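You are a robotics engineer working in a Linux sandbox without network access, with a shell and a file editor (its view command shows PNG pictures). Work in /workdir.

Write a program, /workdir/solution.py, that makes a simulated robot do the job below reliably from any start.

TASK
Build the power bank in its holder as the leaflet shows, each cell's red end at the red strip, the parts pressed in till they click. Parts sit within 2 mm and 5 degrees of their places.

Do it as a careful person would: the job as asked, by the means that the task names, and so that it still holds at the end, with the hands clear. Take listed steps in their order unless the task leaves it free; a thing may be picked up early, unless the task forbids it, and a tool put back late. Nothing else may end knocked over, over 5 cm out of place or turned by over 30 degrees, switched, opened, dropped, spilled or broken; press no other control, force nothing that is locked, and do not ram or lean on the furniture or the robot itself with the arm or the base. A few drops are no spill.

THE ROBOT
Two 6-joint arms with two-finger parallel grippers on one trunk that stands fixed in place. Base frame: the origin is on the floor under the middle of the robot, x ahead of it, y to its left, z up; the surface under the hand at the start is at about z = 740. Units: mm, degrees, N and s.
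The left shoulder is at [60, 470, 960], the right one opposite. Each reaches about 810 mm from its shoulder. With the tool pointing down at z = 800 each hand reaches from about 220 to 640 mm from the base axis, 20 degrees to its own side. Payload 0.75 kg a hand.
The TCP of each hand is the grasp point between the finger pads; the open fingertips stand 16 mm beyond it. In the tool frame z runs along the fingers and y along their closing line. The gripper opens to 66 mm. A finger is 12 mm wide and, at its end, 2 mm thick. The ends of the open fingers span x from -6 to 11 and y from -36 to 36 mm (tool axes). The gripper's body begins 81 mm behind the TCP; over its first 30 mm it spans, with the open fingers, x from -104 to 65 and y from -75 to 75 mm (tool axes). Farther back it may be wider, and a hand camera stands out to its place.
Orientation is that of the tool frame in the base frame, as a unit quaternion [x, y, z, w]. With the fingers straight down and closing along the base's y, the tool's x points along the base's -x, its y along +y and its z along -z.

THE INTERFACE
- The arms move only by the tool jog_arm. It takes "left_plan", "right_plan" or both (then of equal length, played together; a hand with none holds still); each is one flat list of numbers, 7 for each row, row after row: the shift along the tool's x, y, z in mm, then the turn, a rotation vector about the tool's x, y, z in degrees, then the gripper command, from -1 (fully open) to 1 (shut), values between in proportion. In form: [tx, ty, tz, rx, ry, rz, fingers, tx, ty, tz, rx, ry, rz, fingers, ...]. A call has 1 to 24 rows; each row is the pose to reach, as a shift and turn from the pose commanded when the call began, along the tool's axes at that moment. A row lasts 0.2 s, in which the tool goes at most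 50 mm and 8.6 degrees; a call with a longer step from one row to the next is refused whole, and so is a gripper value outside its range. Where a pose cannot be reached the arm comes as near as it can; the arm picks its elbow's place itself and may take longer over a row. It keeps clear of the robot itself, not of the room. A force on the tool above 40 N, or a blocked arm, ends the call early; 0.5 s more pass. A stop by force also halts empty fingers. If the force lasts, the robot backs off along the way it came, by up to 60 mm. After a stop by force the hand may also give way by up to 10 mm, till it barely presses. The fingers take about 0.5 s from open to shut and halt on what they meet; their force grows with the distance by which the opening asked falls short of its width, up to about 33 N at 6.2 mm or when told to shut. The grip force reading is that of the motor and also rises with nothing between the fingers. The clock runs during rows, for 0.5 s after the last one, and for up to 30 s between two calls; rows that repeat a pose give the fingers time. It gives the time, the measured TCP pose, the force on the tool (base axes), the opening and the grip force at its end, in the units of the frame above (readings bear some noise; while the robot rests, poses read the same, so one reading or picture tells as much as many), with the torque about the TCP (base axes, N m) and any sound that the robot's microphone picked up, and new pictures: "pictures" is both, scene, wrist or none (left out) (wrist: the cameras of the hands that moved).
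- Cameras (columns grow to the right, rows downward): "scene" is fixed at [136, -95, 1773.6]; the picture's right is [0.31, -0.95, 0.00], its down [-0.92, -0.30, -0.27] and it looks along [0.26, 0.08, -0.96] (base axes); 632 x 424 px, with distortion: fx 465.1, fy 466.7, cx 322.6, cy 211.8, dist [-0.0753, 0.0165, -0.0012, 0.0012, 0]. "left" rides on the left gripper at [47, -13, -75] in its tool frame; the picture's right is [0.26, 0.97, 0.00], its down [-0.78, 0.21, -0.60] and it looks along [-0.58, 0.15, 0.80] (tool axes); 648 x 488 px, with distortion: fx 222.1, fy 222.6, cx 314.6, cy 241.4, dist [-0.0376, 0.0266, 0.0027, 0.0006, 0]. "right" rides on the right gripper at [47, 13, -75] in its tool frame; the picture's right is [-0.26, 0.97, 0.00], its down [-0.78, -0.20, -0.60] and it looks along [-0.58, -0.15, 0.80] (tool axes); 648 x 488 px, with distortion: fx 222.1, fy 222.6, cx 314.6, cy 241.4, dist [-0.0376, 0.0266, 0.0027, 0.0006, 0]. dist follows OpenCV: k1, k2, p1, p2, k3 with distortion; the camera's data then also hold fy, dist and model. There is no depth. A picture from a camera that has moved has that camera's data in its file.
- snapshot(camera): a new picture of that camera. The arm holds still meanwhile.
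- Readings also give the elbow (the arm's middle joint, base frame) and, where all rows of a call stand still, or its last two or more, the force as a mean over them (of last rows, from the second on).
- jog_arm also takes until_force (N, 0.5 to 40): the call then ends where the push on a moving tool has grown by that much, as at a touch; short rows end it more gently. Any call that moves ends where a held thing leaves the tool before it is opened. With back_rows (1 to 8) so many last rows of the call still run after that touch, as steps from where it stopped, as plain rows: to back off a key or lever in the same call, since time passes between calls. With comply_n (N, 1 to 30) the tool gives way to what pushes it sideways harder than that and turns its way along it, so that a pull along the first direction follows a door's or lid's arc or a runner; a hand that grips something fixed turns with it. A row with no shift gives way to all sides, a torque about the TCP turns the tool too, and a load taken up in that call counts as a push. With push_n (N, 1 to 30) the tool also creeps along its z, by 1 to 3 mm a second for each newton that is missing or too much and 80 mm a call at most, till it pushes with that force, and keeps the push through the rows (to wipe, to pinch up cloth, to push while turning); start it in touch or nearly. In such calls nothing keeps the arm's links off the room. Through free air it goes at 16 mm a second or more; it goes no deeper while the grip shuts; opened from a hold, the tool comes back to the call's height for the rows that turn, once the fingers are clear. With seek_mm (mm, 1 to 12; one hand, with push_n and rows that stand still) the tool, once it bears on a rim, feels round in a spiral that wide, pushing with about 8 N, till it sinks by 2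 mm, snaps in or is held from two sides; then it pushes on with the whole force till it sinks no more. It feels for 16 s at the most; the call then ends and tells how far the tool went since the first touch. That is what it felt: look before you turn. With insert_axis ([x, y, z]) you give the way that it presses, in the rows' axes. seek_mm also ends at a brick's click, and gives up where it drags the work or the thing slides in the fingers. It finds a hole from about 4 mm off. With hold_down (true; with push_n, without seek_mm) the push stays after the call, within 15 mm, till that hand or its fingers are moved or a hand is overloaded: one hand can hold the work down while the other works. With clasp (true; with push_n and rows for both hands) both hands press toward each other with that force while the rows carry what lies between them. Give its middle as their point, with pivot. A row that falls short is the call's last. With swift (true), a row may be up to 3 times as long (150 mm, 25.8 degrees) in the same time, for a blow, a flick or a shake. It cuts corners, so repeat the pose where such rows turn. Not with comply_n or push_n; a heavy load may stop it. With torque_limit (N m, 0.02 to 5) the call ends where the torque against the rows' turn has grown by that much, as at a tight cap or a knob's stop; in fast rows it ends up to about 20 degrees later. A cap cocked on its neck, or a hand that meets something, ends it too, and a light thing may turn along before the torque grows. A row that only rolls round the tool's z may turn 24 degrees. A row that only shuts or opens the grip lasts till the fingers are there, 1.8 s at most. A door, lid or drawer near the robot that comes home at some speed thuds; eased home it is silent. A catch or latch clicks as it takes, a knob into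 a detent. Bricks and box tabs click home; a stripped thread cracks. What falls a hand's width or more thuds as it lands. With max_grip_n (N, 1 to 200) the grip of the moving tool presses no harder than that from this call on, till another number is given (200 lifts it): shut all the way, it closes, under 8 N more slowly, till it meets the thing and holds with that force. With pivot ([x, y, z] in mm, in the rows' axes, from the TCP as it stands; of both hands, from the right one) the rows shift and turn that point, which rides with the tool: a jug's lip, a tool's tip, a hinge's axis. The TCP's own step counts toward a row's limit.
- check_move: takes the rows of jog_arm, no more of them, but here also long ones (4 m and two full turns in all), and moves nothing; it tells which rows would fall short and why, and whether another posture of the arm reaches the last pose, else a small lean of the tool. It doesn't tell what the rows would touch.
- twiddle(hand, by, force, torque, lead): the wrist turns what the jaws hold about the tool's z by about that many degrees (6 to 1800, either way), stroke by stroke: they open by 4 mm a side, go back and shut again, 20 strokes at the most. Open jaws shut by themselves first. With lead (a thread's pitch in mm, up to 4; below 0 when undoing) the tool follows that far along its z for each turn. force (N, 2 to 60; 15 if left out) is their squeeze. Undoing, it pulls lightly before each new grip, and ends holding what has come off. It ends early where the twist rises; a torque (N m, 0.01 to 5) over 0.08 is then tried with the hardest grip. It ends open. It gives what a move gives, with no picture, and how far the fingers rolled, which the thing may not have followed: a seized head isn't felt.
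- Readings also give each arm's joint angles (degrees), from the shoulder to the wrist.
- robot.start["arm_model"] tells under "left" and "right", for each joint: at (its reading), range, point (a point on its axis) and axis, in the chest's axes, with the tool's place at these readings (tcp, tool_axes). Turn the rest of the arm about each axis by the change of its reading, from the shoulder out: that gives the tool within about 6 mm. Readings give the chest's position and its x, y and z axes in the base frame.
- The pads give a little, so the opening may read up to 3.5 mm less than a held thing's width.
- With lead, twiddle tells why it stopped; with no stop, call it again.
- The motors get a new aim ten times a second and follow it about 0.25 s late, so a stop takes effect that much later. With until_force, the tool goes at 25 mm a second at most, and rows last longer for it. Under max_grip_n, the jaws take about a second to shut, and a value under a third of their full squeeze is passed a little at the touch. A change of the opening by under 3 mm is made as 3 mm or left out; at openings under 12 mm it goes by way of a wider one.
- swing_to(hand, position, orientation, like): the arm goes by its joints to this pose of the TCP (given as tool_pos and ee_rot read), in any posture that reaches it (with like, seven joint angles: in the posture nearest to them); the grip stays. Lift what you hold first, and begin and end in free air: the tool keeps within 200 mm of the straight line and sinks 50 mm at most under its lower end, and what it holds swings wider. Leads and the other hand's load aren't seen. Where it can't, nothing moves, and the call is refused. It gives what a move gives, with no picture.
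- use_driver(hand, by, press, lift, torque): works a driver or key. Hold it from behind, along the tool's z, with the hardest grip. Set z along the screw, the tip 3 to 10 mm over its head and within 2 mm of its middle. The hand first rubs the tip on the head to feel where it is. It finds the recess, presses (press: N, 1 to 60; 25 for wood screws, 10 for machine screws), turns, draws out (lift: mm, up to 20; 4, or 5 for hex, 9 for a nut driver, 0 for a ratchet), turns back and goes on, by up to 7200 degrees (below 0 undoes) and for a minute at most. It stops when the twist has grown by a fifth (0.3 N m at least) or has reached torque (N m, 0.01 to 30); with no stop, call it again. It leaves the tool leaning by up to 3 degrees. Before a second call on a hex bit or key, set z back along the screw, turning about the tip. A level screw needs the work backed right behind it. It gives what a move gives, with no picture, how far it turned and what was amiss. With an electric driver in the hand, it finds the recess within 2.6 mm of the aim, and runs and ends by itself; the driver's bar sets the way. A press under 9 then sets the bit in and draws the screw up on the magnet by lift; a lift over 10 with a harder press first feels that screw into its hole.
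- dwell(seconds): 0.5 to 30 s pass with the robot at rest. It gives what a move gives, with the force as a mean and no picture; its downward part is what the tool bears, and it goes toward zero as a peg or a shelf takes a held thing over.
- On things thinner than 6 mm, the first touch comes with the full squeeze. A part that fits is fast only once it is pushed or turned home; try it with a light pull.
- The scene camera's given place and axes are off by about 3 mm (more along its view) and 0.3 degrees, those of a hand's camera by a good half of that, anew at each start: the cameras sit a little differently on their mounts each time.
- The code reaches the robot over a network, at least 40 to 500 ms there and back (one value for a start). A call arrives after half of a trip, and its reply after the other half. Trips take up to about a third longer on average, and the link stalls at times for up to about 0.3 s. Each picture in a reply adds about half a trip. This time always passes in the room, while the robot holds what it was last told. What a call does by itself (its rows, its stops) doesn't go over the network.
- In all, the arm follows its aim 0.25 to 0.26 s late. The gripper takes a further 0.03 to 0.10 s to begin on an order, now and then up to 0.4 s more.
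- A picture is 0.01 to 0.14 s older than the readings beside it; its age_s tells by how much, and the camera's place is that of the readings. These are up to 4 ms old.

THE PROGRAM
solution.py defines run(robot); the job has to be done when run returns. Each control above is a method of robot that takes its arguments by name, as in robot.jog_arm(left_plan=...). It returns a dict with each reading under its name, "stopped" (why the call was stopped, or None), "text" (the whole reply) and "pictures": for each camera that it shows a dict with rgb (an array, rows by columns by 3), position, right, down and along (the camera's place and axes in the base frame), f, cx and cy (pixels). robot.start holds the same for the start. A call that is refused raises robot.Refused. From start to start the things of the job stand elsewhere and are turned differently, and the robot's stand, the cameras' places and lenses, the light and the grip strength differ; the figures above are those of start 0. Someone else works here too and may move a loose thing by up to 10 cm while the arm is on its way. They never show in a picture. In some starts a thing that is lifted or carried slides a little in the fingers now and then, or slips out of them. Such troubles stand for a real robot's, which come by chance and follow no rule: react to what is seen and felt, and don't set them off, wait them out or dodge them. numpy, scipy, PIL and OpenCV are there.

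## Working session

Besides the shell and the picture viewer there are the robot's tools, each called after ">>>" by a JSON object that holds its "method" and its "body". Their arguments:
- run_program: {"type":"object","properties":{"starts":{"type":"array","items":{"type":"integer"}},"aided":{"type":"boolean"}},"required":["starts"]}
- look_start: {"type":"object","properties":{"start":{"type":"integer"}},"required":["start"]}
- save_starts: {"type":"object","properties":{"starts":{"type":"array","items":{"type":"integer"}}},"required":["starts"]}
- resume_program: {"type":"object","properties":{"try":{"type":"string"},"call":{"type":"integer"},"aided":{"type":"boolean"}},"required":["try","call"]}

Start 0 reads:
t: 0.0
left_tool_pos: [364.9, 203.2, 1027.7]
left_ee_rot: [0.002, 1.0, 0.007, -0.009]
left_wrist_force: [0.5, -0.5, 0.1]
left_ft_torque: [-0.05, -0.01, -0.01]
left_opening: 65.9
left_grip_force: 0.1
left_joint angles: [41.2, 9.9, 0.0, 83.5, 0.0, 87.9, 41.0]
left_elbow: [142.9, 397.8, 1245.2]
right_tool_pos: [325.6, -136.0, 1015.9]
right_ee_rot: [-0.003, 1.0, -0.009, -0.007]
right_wrist_force: [-0.6, -0.2, 1.3]
right_ft_torque: [-0.04, 0.0, 0.01]
right_opening: 65.9
right_grip_force: 0.0
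right_joint angles: [51.5, 14.4, 0.0, 79.5, 0.0, 87.5, 51.1]
right_elbow: [142.2, -367.1, 1236.0]
chest position: [0.0, 0.0, 959.9]
chest axes: [[1.0, -0.0002, 0.0], [0.0002, 1.0, 0.0], [0.0, 0.0, 1.0]]
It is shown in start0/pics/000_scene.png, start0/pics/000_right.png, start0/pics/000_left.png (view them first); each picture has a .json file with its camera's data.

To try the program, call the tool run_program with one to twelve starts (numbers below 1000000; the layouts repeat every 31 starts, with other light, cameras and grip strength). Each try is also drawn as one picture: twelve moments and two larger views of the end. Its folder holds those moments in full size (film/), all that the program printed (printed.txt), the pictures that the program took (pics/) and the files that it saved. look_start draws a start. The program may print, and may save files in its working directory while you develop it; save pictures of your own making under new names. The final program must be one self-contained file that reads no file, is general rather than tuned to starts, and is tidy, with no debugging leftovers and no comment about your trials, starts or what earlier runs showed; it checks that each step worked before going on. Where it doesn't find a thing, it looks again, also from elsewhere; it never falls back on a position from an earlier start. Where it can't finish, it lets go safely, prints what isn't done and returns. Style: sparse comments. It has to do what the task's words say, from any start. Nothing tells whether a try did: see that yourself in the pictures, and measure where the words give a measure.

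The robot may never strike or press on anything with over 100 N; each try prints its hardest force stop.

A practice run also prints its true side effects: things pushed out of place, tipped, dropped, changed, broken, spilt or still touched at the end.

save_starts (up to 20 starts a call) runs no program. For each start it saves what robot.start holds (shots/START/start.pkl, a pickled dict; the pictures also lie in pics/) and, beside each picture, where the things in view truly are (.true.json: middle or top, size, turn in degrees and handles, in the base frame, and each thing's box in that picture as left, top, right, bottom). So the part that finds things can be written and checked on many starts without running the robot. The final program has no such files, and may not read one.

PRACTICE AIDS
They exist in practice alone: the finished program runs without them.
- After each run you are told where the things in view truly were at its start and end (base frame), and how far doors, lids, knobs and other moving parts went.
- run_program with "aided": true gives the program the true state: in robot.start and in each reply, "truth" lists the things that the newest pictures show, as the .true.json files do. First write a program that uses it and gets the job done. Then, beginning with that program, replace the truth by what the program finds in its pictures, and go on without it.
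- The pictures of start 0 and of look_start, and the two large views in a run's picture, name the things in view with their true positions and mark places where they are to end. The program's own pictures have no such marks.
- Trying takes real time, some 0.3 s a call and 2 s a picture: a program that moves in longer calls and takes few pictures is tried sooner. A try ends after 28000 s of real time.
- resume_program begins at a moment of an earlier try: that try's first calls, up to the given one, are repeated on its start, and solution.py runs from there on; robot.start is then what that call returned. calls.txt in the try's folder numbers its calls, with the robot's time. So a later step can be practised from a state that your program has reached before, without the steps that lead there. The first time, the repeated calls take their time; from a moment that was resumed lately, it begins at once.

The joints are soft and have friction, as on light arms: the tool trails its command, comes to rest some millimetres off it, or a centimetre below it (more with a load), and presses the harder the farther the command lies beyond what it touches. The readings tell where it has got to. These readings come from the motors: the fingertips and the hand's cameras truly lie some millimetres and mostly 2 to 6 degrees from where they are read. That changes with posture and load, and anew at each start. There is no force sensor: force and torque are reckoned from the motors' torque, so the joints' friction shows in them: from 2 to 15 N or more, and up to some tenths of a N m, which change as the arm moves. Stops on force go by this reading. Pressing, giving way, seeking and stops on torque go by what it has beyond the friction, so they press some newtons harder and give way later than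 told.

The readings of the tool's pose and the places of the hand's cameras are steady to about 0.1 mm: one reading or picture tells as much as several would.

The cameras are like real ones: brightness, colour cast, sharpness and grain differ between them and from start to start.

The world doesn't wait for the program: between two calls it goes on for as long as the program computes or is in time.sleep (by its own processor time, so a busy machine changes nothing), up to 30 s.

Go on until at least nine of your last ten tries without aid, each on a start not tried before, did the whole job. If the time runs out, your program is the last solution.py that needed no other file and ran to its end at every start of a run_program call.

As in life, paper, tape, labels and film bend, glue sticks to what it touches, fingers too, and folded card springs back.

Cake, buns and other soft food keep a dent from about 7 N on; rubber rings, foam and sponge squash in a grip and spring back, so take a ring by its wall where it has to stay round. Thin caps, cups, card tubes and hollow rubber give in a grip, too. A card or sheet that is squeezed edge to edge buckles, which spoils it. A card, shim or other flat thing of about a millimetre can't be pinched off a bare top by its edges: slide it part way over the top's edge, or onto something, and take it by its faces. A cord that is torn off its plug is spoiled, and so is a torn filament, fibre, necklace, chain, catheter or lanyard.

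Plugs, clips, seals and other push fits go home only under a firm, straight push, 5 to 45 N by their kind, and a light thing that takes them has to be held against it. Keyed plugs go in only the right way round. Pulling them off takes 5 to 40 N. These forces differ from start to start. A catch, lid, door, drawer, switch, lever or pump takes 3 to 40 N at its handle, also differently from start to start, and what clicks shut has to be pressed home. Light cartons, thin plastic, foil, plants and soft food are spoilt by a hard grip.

```bash
cd /workdir; ls -laR . | head -50; cat start0/pics/*.json
```

```text
.:
total 16
drwxr-xr-x  4 agent agent 4096 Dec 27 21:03 .
drwxr-xr-x 22 root  root  4096 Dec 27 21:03 ..
drwxr-xr-x  2 agent agent 4096 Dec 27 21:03 pics
drwxr-xr-x  3 agent agent 4096 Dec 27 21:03 start0

./pics:
total 8
drwxr-xr-x 2 agent agent 4096 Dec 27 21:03 .
drwxr-xr-x 4 agent agent 4096 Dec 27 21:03 ..

./start0:
total 12
drwxr-xr-x 3 agent agent 4096 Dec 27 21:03 .
drwxr-xr-x 4 agent agent 4096 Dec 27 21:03 ..
drwxr-xr-x 2 agent agent 4096 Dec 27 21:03 pics

./start0/pics:
total 1328
drwxr-xr-x 2 agent agent   4096 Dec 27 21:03 .
drwxr-xr-x 3 agent agent   4096 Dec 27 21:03 ..
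-rw-r--r-- 1 agent agent    274 Jan  1  1970 000_left.json
-rw-r--r-- 1 agent agent 511426 Jan  1  1970 000_left.png
-rw-r--r-- 1 agent agent    277 Jan  1  1970 000_right.json
-rw-r--r-- 1 agent agent 399990 Jan  1  1970 000_right.png
-rw-r--r-- 1 agent agent    274 Jan  1  1970 000_scene.json
-rw-r--r-- 1 agent agent 424813 Jan  1  1970 000_scene.png
{"position": [319.2, 190.8, 1104.1], "right": [-0.2528, 0.9673, 0.0184], "down": [0.7869, 0.1945, 0.5857], "along": [0.5629, 0.1626, -0.8104], "f": 222.1, "cx": 314.6, "cy": 241.4, "fy": 222.6, "dist": [-0.0376, 0.0266, 0.0027, 0.0006, 0], "model": "radial", "age_s": 0.101}{"position": [279.3, -122.3, 1092.7], "right": [0.2504, 0.9679, -0.0209], "down": [0.7859, -0.1906, 0.5882], "along": [0.5653, -0.1637, -0.8085], "f": 222.1, "cx": 314.6, "cy": 241.4, "fy": 222.6, "dist": [-0.0376, 0.0266, 0.0027, 0.0006, 0], "model": "radial", "age_s": 0.121}{"position": [136.0, -95.0, 1773.6], "right": [0.3089, -0.9511, 0.0], "down": [-0.9161, -0.2975, -0.2688], "along": [0.2556, 0.083, -0.9632], "f": 465.1, "cx": 322.6, "cy": 211.8, "fy": 466.7, "dist": [-0.0753, 0.0165, -0.0012, 0.0012, 0], "model": "radial", "age_s": 0.102}
```

View /workdir/start0/pics/000_scene.png

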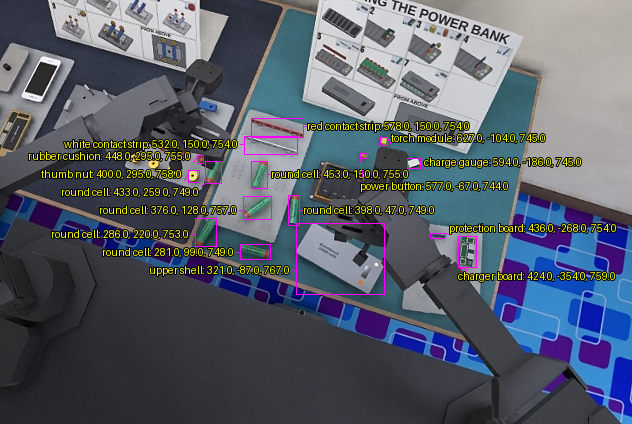

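View /workdir/start0/pics/000_right.png

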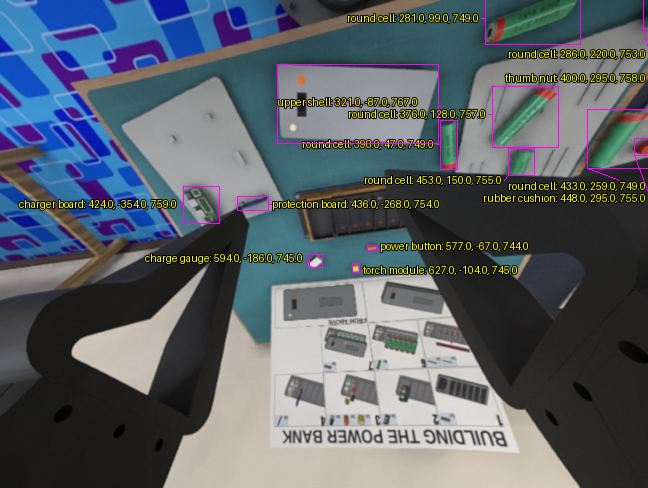

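View /workdir/start0/pics/000_left.png

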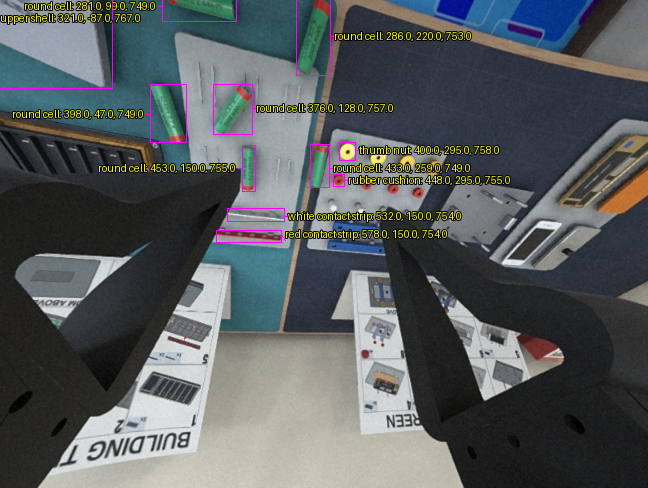

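>>> {"method": "save_starts", "body": {"starts": [0,1,2,3,4,5,6,7,8,9,10,11,12,13,14,15,16,17,18,19]}}

```text
shots/0: start.pkl, pics/000_scene.true.json, pics/000_right.true.json, pics/000_left.true.json
shots/1: start.pkl, pics/000_scene.true.json, pics/000_right.true.json, pics/000_left.true.json
shots/2: start.pkl, pics/000_scene.true.json, pics/000_right.true.json, pics/000_left.true.json
shots/3: start.pkl, pics/000_scene.true.json, pics/000_right.true.json, pics/000_left.true.json
shots/4: start.pkl, pics/000_scene.true.json, pics/000_right.true.json, pics/000_left.true.json
shots/5: start.pkl, pics/000_scene.true.json, pics/000_right.true.json, pics/000_left.true.json
shots/6: start.pkl, pics/000_scene.true.json, pics/000_right.true.json, pics/000_left.true.json
shots/7: start.pkl, pics/000_scene.true.json, pics/000_right.true.json, pics/000_left.true.json
shots/8: start.pkl, pics/000_scene.true.json, pics/000_right.true.json, pics/000_left.true.json
shots/9: start.pkl, pics/000_scene.true.json, pics/000_right.true.json, pics/000_left.true.json
shots/10: start.pkl, pics/000_scene.true.json, pics/000_right.true.json, pics/000_left.true.json
shots/11: start.pkl, pics/000_scene.true.json, pics/000_right.true.json, pics/000_left.true.json
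shots/12: start.pkl, pics/000_scene.true.json, pics/000_right.true.json, pics/000_left.true.json
shots/13: start.pkl, pics/000_scene.true.json, pics/000_right.true.json, pics/000_left.true.json
shots/14: start.pkl, pics/000_scene.true.json, pics/000_right.true.json, pics/000_left.true.json
shots/15: start.pkl, pics/000_scene.true.json, pics/000_right.true.json, pics/000_left.true.json
shots/16: start.pkl, pics/000_scene.true.json, pics/000_right.true.json, pics/000_left.true.json
shots/17: start.pkl, pics/000_scene.true.json, pics/000_right.true.json, pics/000_left.true.json
shots/18: start.pkl, pics/000_scene.true.json, pics/000_right.true.json, pics/000_left.true.json
shots/19: start.pkl, pics/000_scene.true.json, pics/000_right.true.json, pics/000_left.true.json
```

```bash
cd /workdir; ls -R shots | head -40; cat shots/0/pics/*scene.true.json; nproc; free -g; python3 -c "import cv2, scipy, numpy; print(cv2.__version__, scipy.__version__, numpy.__version__)"; pip list 2>/dev/null
```

```text
shots:
0
1
10
11
12
13
14
15
16
17
18
19
2
3
4
5
6
7
8
9

shots/0:
pics
start.pkl

shots/0/pics:
000_left.json
000_left.png
000_left.true.json
000_right.json
000_right.png
000_right.true.json
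000_scene.json
000_scene.png
000_scene.true.json

shots/1:
pics
start.pkl
{"time_s": 0.0, "things": [{"name": "red contact strip", "centre": [578.0, 150.0, 754.0], "size": [130.0, 2.0, 17.0], "yaw": -90.0, "tilt": 0, "foot_top_z": [746.0, 763.0], "box": [251, 118, 303, 137]}, {"name": "white contact strip", "centre": [532.0, 150.0, 754.0], "size": [130.0, 2.0, 17.0], "yaw": -90.0, "tilt": 0, "foot_top_z": [746.0, 763.0], "box": [244, 136, 297, 154]}, {"name": "protection board", "centre": [436.0, -268.0, 754.0], "size": [60.0, 3.0, 17.0], "yaw": -80.0, "tilt": 0, "foot_top_z": [746.0, 763.0], "box": [430, 233, 445, 238]}, {"name": "round cell", "centre": [286.0, 220.0, 753.0], "size": [18.0, 65.0, 18.0], "yaw": 79.0, "tilt": 9, "foot_top_z": [739.0, 766.0], "box": [195, 218, 216, 246]}, {"name": "round cell", "centre": [376.0, 128.0, 757.0], "size": [18.0, 65.0, 18.0], "yaw": 56.0, "tilt": 3, "foot_top_z": [746.0, 767.0], "box": [243, 196, 271, 219]}, {"name": "round cell", "centre": [281.0, 99.0, 749.0], "size": [18.0, 65.0, 18.0], "yaw": -178.0, "tilt": 0, "foot_top_z": [740.0, 758.0], "box": [240, 244, 270, 259]}, {"name": "round cell", "centre": [433.0, 259.0, 749.0], "size": [18.0, 65.0, 18.0], "yaw": -89.0, "tilt": 163, "foot_top_z": [738.0, 761.0], "box": [205, 161, 221, 183]}, {"name": "round cell", "centre": [453.0, 150.0, 755.0], "size": [18.0, 65.0, 18.0], "yaw": -90.0, "tilt": 3, "foot_top_z": [746.0, 765.0], "box": [251, 161, 267, 188]}, {"name": "round cell", "centre": [398.0, 47.0, 749.0], "size": [18.0, 65.0, 18.0], "yaw": -78.0, "tilt": 0, "foot_top_z": [740.0, 758.0], "box": [288, 195, 299, 225]}, {"name": "charger board", "centre": [424.0, -354.0, 759.0], "size": [30.0, 66.0, 8.0], "yaw": -84.0, "tilt": 0, "foot_top_z": [755.0, 763.0], "box": [458, 236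, 476, 267]}, {"name": "charge gauge", "centre": [594.0, -186.0, 745.0], "size": [11.0, 26.0, 16.0], "yaw": 37.0, "tilt": 90, "foot_top_z": [740.0, 751.0], "box": [407, 158, 420, 168]}, {"name": "power button", "centre": [577.0, -67.0, 744.0], "size": [9.0, 9.0, 17.0], "yaw": 90.0, "tilt": 90, "foot_top_z": [740.0, 749.0], "box": [360, 153, 367, 158]}, {"name": "torch module", "centre": [627.0, -104.0, 745.0], "size": [12.0, 10.0, 14.0], "yaw": 94.0, "tilt": 90, "foot_top_z": [740.0, 750.0], "box": [380, 137, 387, 145]}, {"name": "upper shell", "centre": [321.0, -87.0, 767.0], "size": [184.0, 78.0, 13.0], "yaw": -102.0, "tilt": 0, "foot_top_z": [760.0, 773.0], "box": [296, 223, 384, 294]}, {"name": "thumb nut", "centre": [400.0, 295.0, 758.0], "size": [24.0, 23.0, 14.0], "yaw": -90.0, "tilt": 0, "foot_top_z": [751.0, 765.0], "box": [188, 170, 199, 182]}, {"name": "rubber cushion", "centre": [448.0, 295.0, 755.0], "size": [17.0, 16.0, 8.0], "yaw": -90.0, "tilt": 0, "foot_top_z": [751.0, 759.0], "box": [197, 155, 203, 163]}]}2
               total        used        free      shared  buff/cache   available
Mem:               3           0           3           0           0           3
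Swap:              0           0           0
4.12.0 1.16.1 2.3.5
```

```bash
cd /workdir; cat > /tmp/a.py <<'E'
import pickle, json
s=pickle.load(open('shots/0/start.pkl','rb'))
for k,v in s.items():
    if k=='pictures':
        for c,p in v.items(): print(c,{a:(b if a!='rgb' else b.shape) for a,b in p.items()})
    else: print(k,v)
E
python3 /tmp/a.py; python3 --version; python3 -c "import torch" ; python3 -c "import sklearn"; python3 -c "import matplotlib"; python3 -c "import numba"; which gcc g++ cc
```

```text
stopped None
text t: 0.0
left_tool_pos: [364.9, 203.2, 1027.7]
left_ee_rot: [0.002, 1.0, 0.007, -0.009]
left_wrist_force: [0.5, -0.5, 0.1]
left_ft_torque: [-0.05, -0.01, -0.01]
left_opening: 65.9
left_grip_force: 0.1
left_joint angles: [41.2, 9.9, 0.0, 83.5, 0.0, 87.9, 41.0]
left_elbow: [142.9, 397.8, 1245.2]
right_tool_pos: [325.6, -136.0, 1015.9]
right_ee_rot: [-0.003, 1.0, -0.009, -0.007]
right_wrist_force: [-0.6, -0.2, 1.3]
right_ft_torque: [-0.04, 0.0, 0.01]
right_opening: 65.9
right_grip_force: 0.0
right_joint angles: [51.5, 14.4, 0.0, 79.5, 0.0, 87.5, 51.1]
right_elbow: [142.2, -367.1, 1236.0]
chest position: [0.0, 0.0, 959.9]
chest axes: [[1.0, -0.0002, 0.0], [0.0002, 1.0, 0.0], [0.0, 0.0, 1.0]]
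t 0.0
left_tool_pos [364.9, 203.2, 1027.7]
left_ee_rot [0.002, 1.0, 0.007, -0.009]
left_wrist_force [0.5, -0.5, 0.1]
left_ft_torque [-0.05, -0.01, -0.01]
left_opening 65.9
left_grip_force 0.1
left_joint angles [41.2, 9.9, 0.0, 83.5, 0.0, 87.9, 41.0]
left_elbow [142.9, 397.8, 1245.2]
right_tool_pos [325.6, -136.0, 1015.9]
right_ee_rot [-0.003, 1.0, -0.009, -0.007]
right_wrist_force [-0.6, -0.2, 1.3]
right_ft_torque [-0.04, 0.0, 0.01]
right_opening 65.9
right_grip_force 0.0
right_joint angles [51.5, 14.4, 0.0, 79.5, 0.0, 87.5, 51.1]
right_elbow [142.2, -367.1, 1236.0]
chest position [0.0, 0.0, 959.9]
chest axes [[1.0, -0.0002, 0.0], [0.0002, 1.0, 0.0], [0.0, 0.0, 1.0]]
scene {'position': array([ 136. ,  -95. , 1773.6]), 'right': array([ 0.3089, -0.9511,  0.    ]), 'down': array([-0.9161, -0.2975, -0.2688]), 'along': array([ 0.2556,  0.083 , -0.9632]), 'f': 465.1, 'cx': 322.6, 'cy': 211.8, 'fy': 466.7, 'dist': array([-0.0753,  0.0165, -0.0012,  0.0012,  0.    ]), 'model': 'radial', 'age_s': 0.102, 'rgb': (424, 632, 3)}
right {'position': array([ 279.3, -122.3, 1092.7]), 'right': array([ 0.2504,  0.9679, -0.0209]), 'down': array([ 0.7859, -0.1906,  0.5882]), 'along': array([ 0.5653, -0.1637, -0.8085]), 'f': 222.1, 'cx': 314.6, 'cy': 241.4, 'fy': 222.6, 'dist': array([-0.0376,  0.0266,  0.0027,  0.0006,  0.    ]), 'model': 'radial', 'age_s': 0.121, 'rgb': (488, 648, 3)}
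left {'position': array([ 319.2,  190.8, 1104.1]), 'right': array([-0.2528,  0.9673,  0.0184]), 'down': array([0.7869, 0.1945, 0.5857]), 'along': array([ 0.5629,  0.1626, -0.8104]), 'f': 222.1, 'cx': 314.6, 'cy': 241.4, 'fy': 222.6, 'dist': array([-0.0376,  0.0266,  0.0027,  0.0006,  0.    ]), 'model': 'radial', 'age_s': 0.101, 'rgb': (488, 648, 3)}
arm_model {'left': {'at': [41.17, 9.87, 0.0, 83.54, 0.05, 87.88, 40.97], 'range': [[-175.0, 175.0], [-104.0, 70.0], [0.0, 0.0], [2.0, 178.0], [-175.0, 175.0], [-105.0, 126.0], [-175.0, 175.0]], 'point': [[60.0, 470.0, -48.0], [60.0, 470.0, 0.0], [60.0, 470.0, 0.0], [142.9, 397.5, 285.4], [293.1, 266.1, 273.5], [368.3, 200.4, 267.5], [366.5, 201.9, 162.8]], 'axis': [[0.0, 0.0, -1.0], [0.6583, 0.7528, 0.0], [0.0, 0.0, 0.0], [0.6583, 0.7528, 0.0], [-0.7514, 0.6571, 0.0594], [0.6582, 0.7528, -0.0009], [0.0175, -0.0141, 0.9997]], 'slides': [False, False, False, False, False, False, False], 'tcp': [364.9, 203.2, 67.8], 'tool_axes': [[-0.9999, 0.0026, 0.0167], [0.0028, 0.9999, 0.0141], [-0.0167, 0.0141, -0.9998]]}, 'right': {'at': [51.5, 14.37, 0.0, 79.5, 0.03, 87.47, 51.12], 'range': [[-175.0, 175.0], [-104.0, 70.0], [0.0, 0.0], [2.0, 178.0], [-175.0, 175.0], [-105.0, 126.0], [-175.0, 175.0]], 'point': [[60.0, -470.0, -48.1], [60.0, -470.0, 0.0], [60.0, -470.0, 0.0], [142.3, -366.6, 275.8], [266.5, -210.4, 262.3], [328.6, -132.3, 255.6], [327.0, -134.2, 150.9]], 'axis': [[0.0, 0.0, 1.0], [-0.7827, 0.6225, 0.0], [0.0, 0.0, 0.0], [-0.7827, 0.6225, 0.0], [0.621, 0.7809, -0.0675], [-0.7826, 0.6225, 0.0006], [-0.015, -0.018, -0.9997]], 'slides': [False, False, False, False, False, False, False], 'tcp': [325.6, -135.9, 55.9], 'tool_axes': [[-0.9999, -0.0057, 0.0144], [-0.006, 0.9998, -0.0179], [-0.0142, -0.018, -0.9997]]}}
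Python 3.13.15Traceback (most recent call last):
  File "<string>", line 1, in <module>
    import torch
ModuleNotFoundError: No module named 'torch'
Traceback (most recent call last):
  File "<string>", line 1, in <module>
    import sklearn
ModuleNotFoundError: No module named 'sklearn'
Traceback (most recent call last):
  File "<string>", line 1, in <module>
    import matplotlib
ModuleNotFoundError: No module named 'matplotlib'
Traceback (most recent call last):
  File "<string>", line 1, in <module>
    import numba
ModuleNotFoundError: No module named 'numba'
which: no gcc in (/usr/local/sbin:/usr/local/bin:/usr/sbin:/usr/bin:/sbin:/bin)
which: no g++ in (/usr/local/sbin:/usr/local/bin:/usr/sbin:/usr/bin:/sbin:/bin)
which: no cc in (/usr/local/sbin:/usr/local/bin:/usr/sbin:/usr/bin:/sbin:/bin)
```

```bash
cd /workdir; mkdir -p v; cat > /tmp/b.py <<'E'
import cv2, numpy as np
for g in range(0,20,4):
    ims=[cv2.imread(f'shots/{i}/pics/000_scene.png') for i in range(g,g+4)]
    ims=[cv2.resize(i,(948,636),interpolation=cv2.INTER_CUBIC) for i in ims]
    cv2.imwrite(f'v/sc{g}.png',np.vstack([np.hstack(ims[:2]),np.hstack(ims[2:])]))
E
python3 /tmp/b.py
```

```text
(no output)
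```

View /workdir/v/sc0.png

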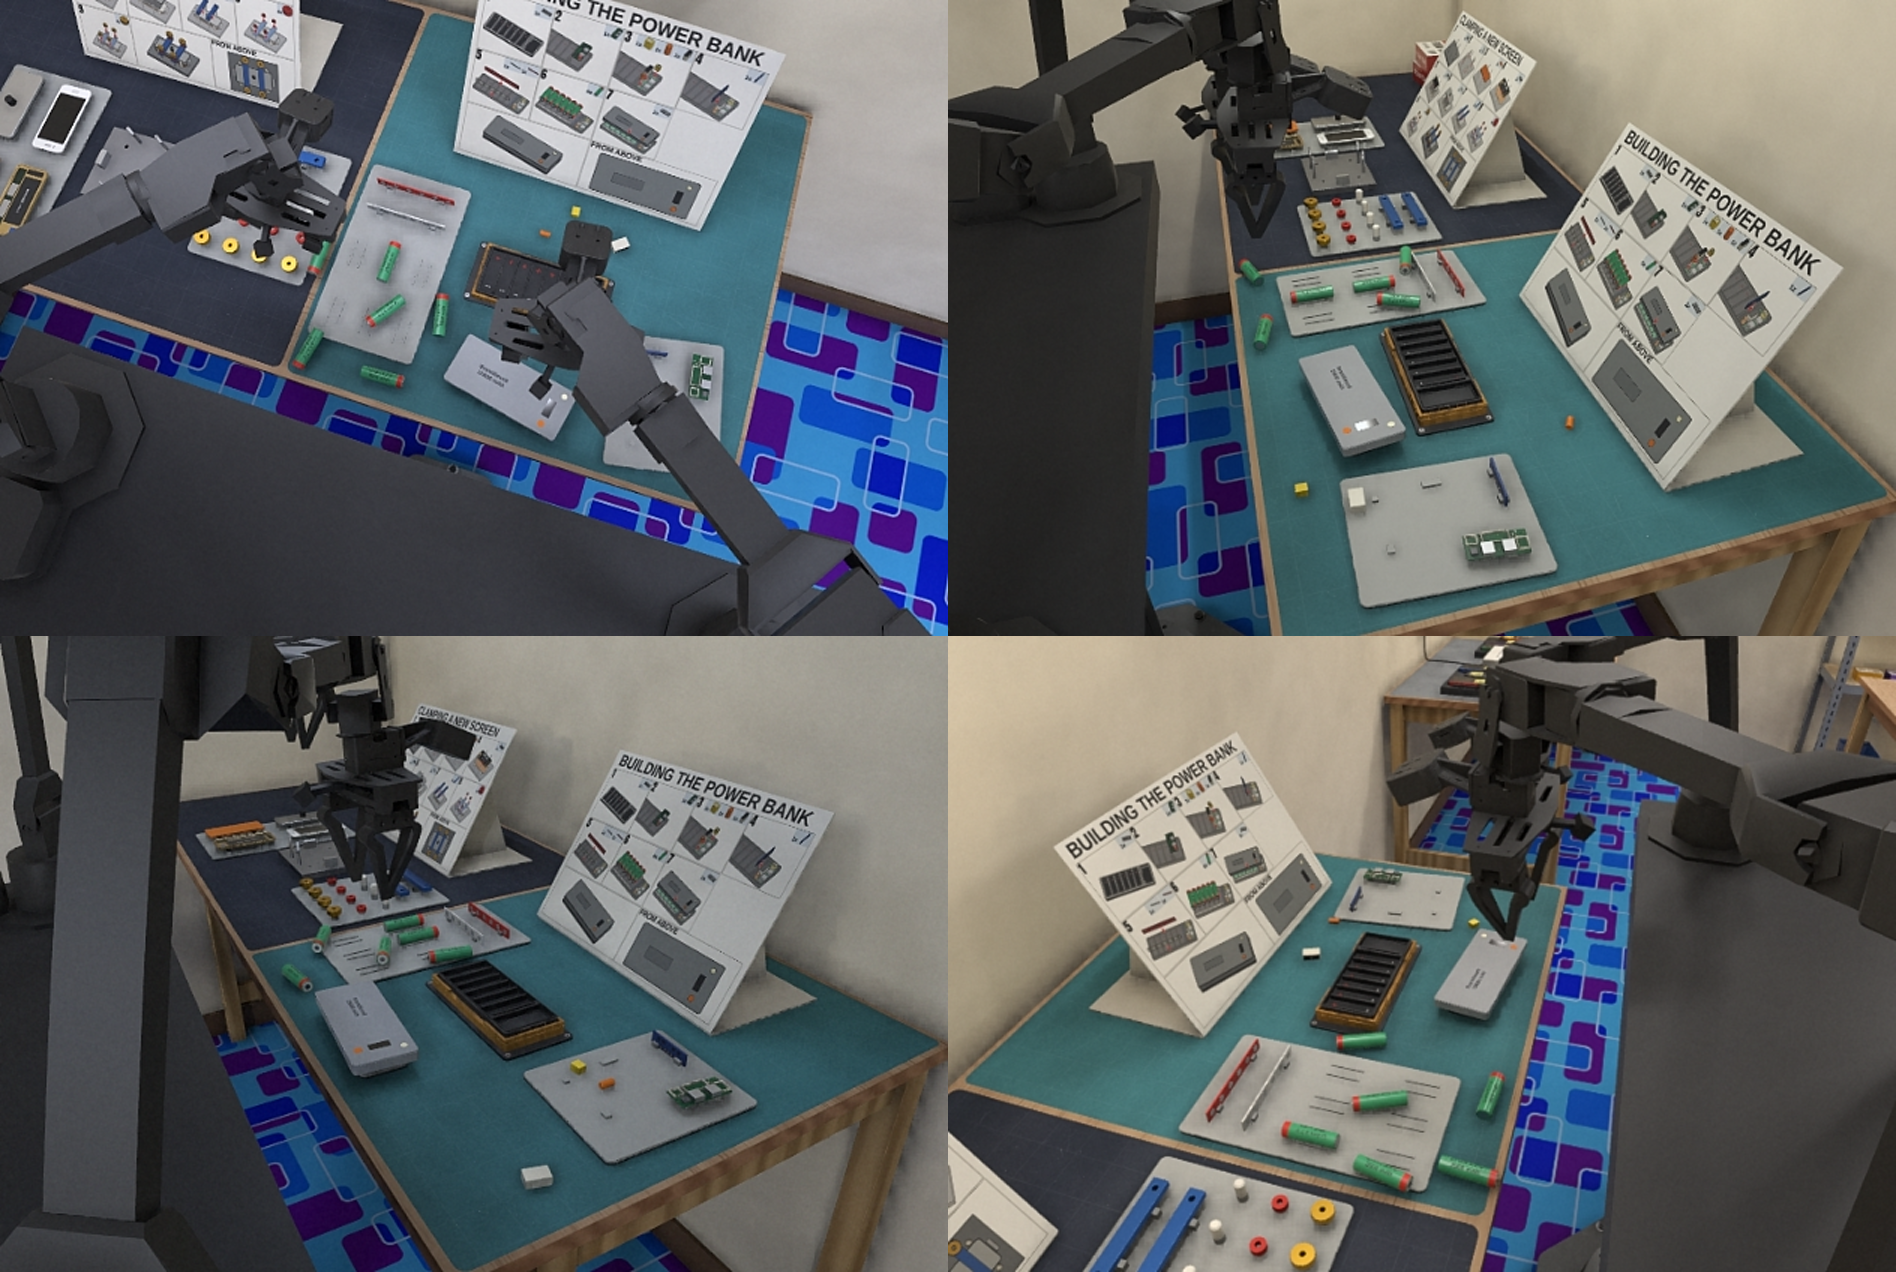

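View /workdir/v/sc4.png

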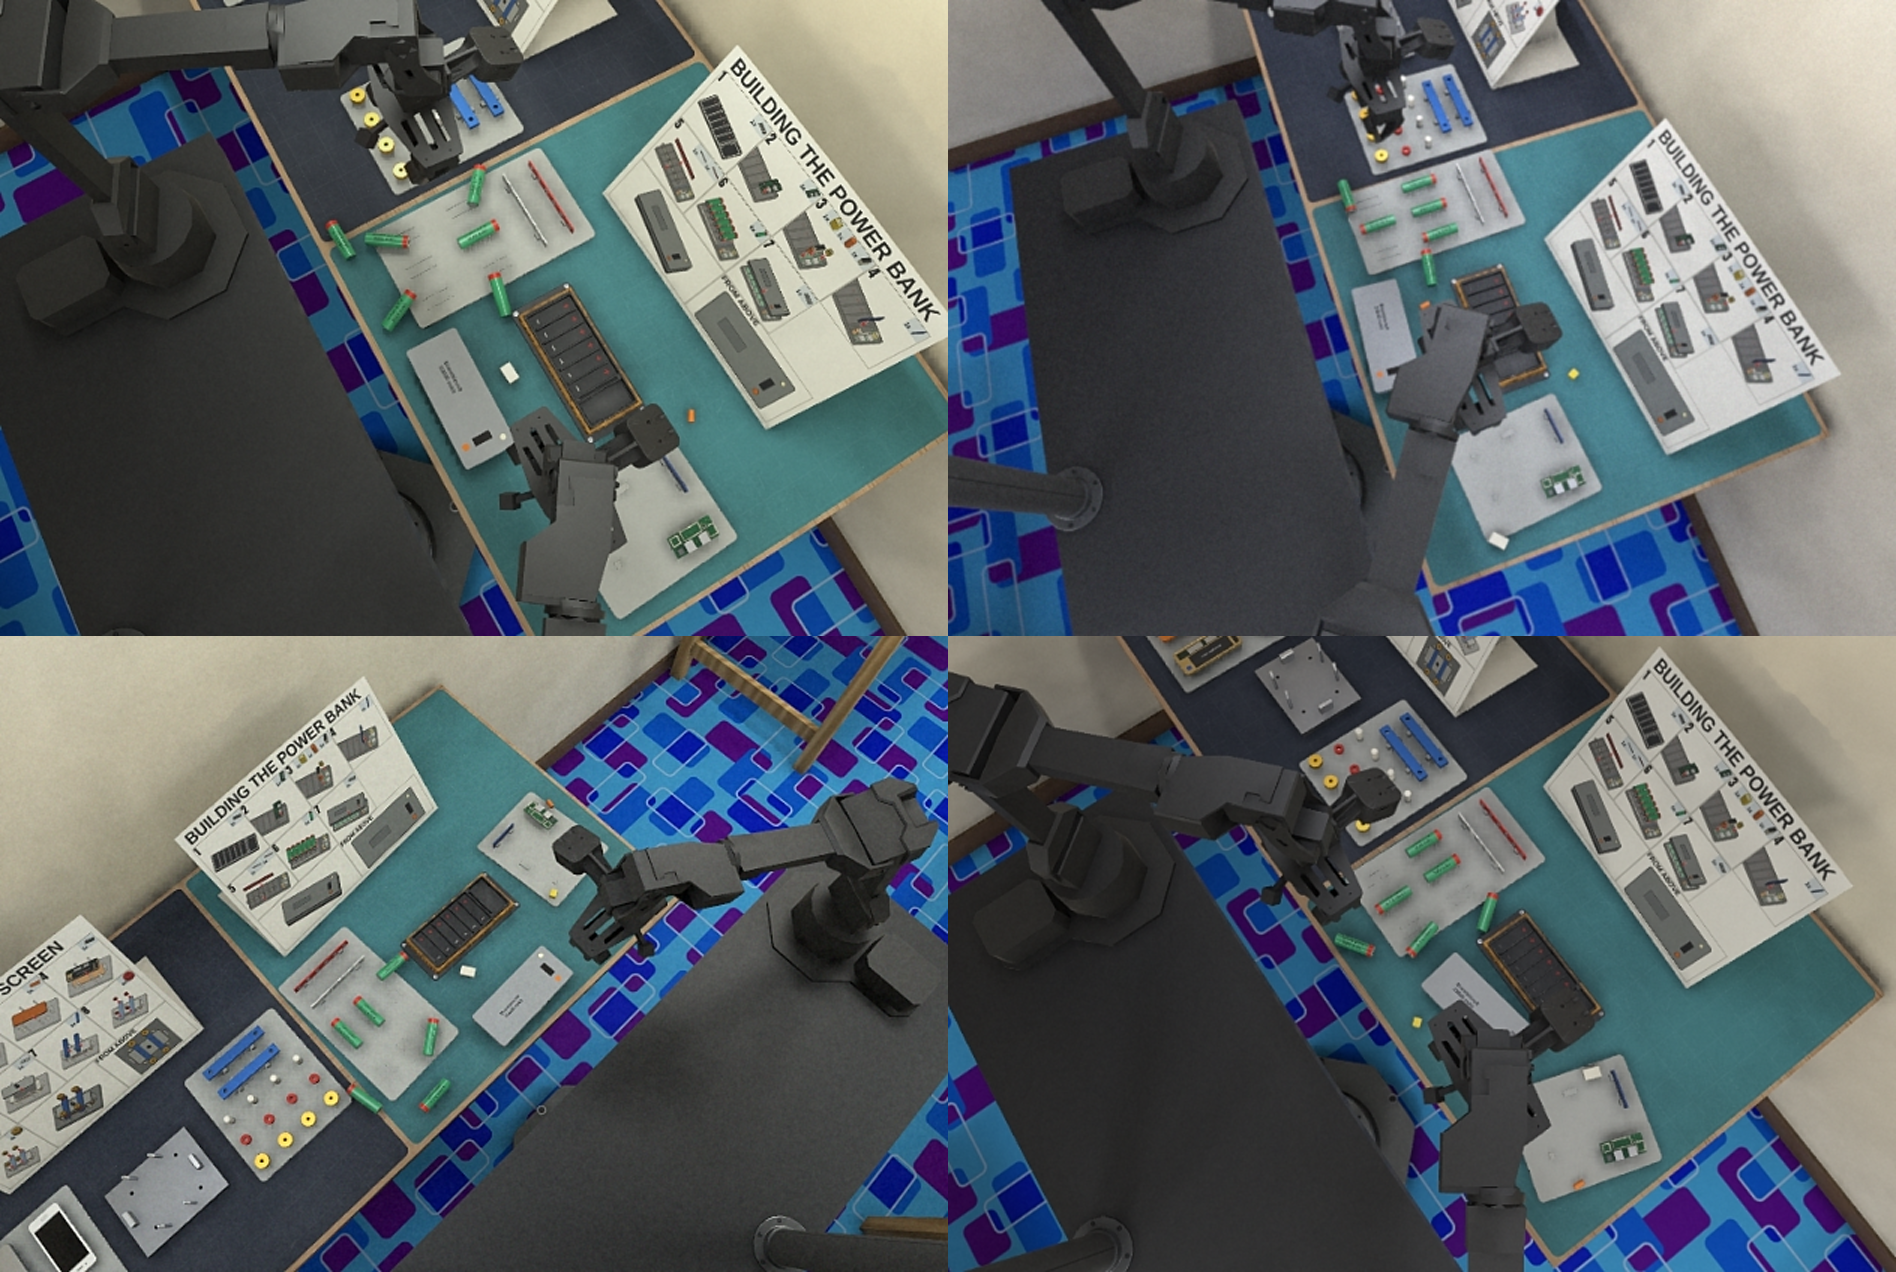

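View /workdir/v/sc8.png

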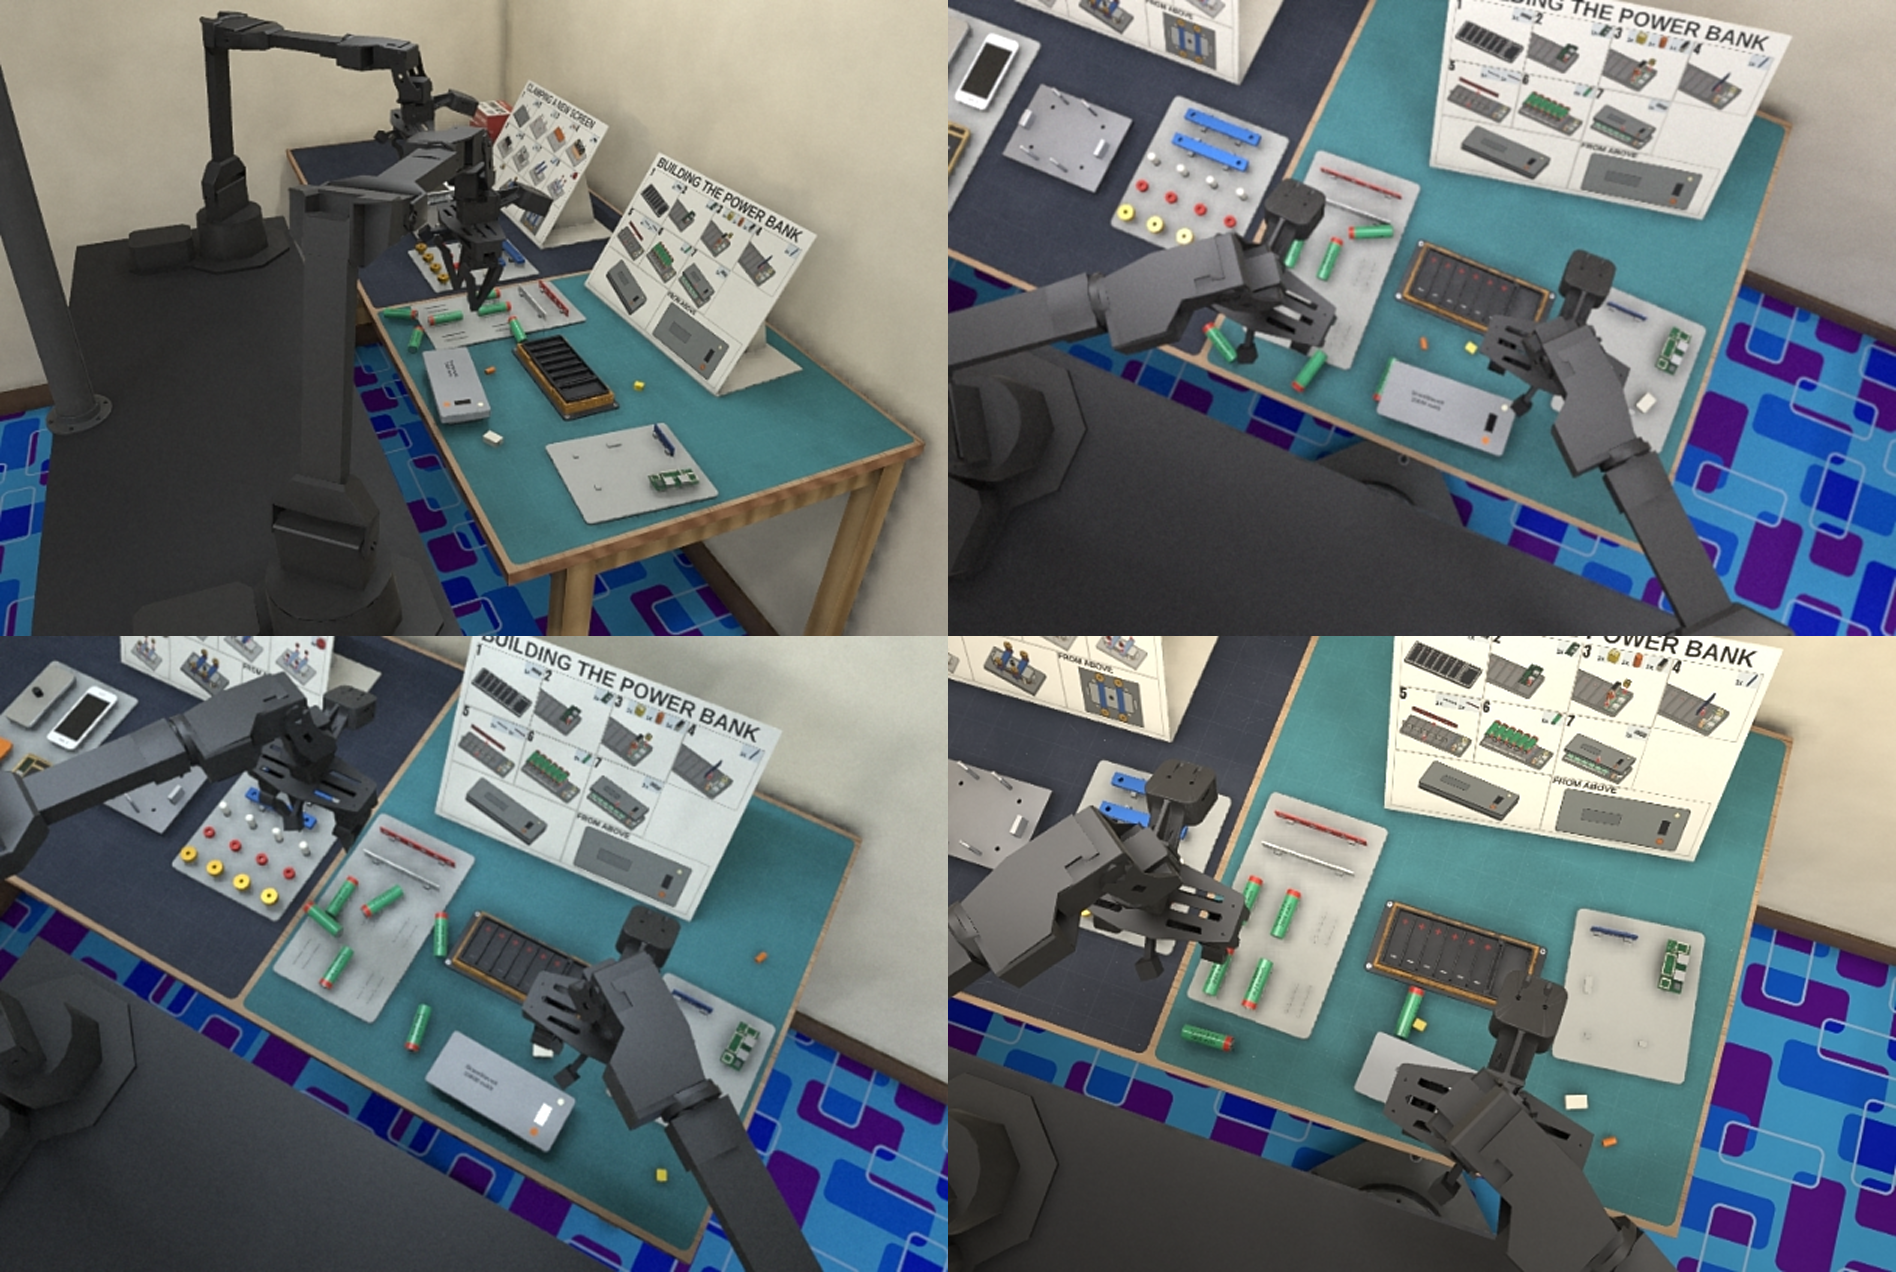

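>>> {"method": "save_starts", "body": {"starts": [20,21,22,23,24,25,26,27,28,29,30,31,32,33]}}

```text
shots/20: start.pkl, pics/000_scene.true.json, pics/000_right.true.json, pics/000_left.true.json
shots/21: start.pkl, pics/000_scene.true.json, pics/000_right.true.json, pics/000_left.true.json
shots/22: start.pkl, pics/000_scene.true.json, pics/000_right.true.json, pics/000_left.true.json
shots/23: start.pkl, pics/000_scene.true.json, pics/000_right.true.json, pics/000_left.true.json
shots/24: start.pkl, pics/000_scene.true.json, pics/000_right.true.json, pics/000_left.true.json
shots/25: start.pkl, pics/000_scene.true.json, pics/000_right.true.json, pics/000_left.true.json
shots/26: start.pkl, pics/000_scene.true.json, pics/000_right.true.json, pics/000_left.true.json
shots/27: start.pkl, pics/000_scene.true.json, pics/000_right.true.json, pics/000_left.true.json
shots/28: start.pkl, pics/000_scene.true.json, pics/000_right.true.json, pics/000_left.true.json
shots/29: start.pkl, pics/000_scene.true.json, pics/000_right.true.json, pics/000_left.true.json
shots/30: start.pkl, pics/000_scene.true.json, pics/000_right.true.json, pics/000_left.true.json
shots/31: start.pkl, pics/000_scene.true.json, pics/000_right.true.json, pics/000_left.true.json
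shots/32: start.pkl, pics/000_scene.true.json, pics/000_right.true.json, pics/000_left.true.json
shots/33: start.pkl, pics/000_scene.true.json, pics/000_right.true.json, pics/000_left.true.json
```

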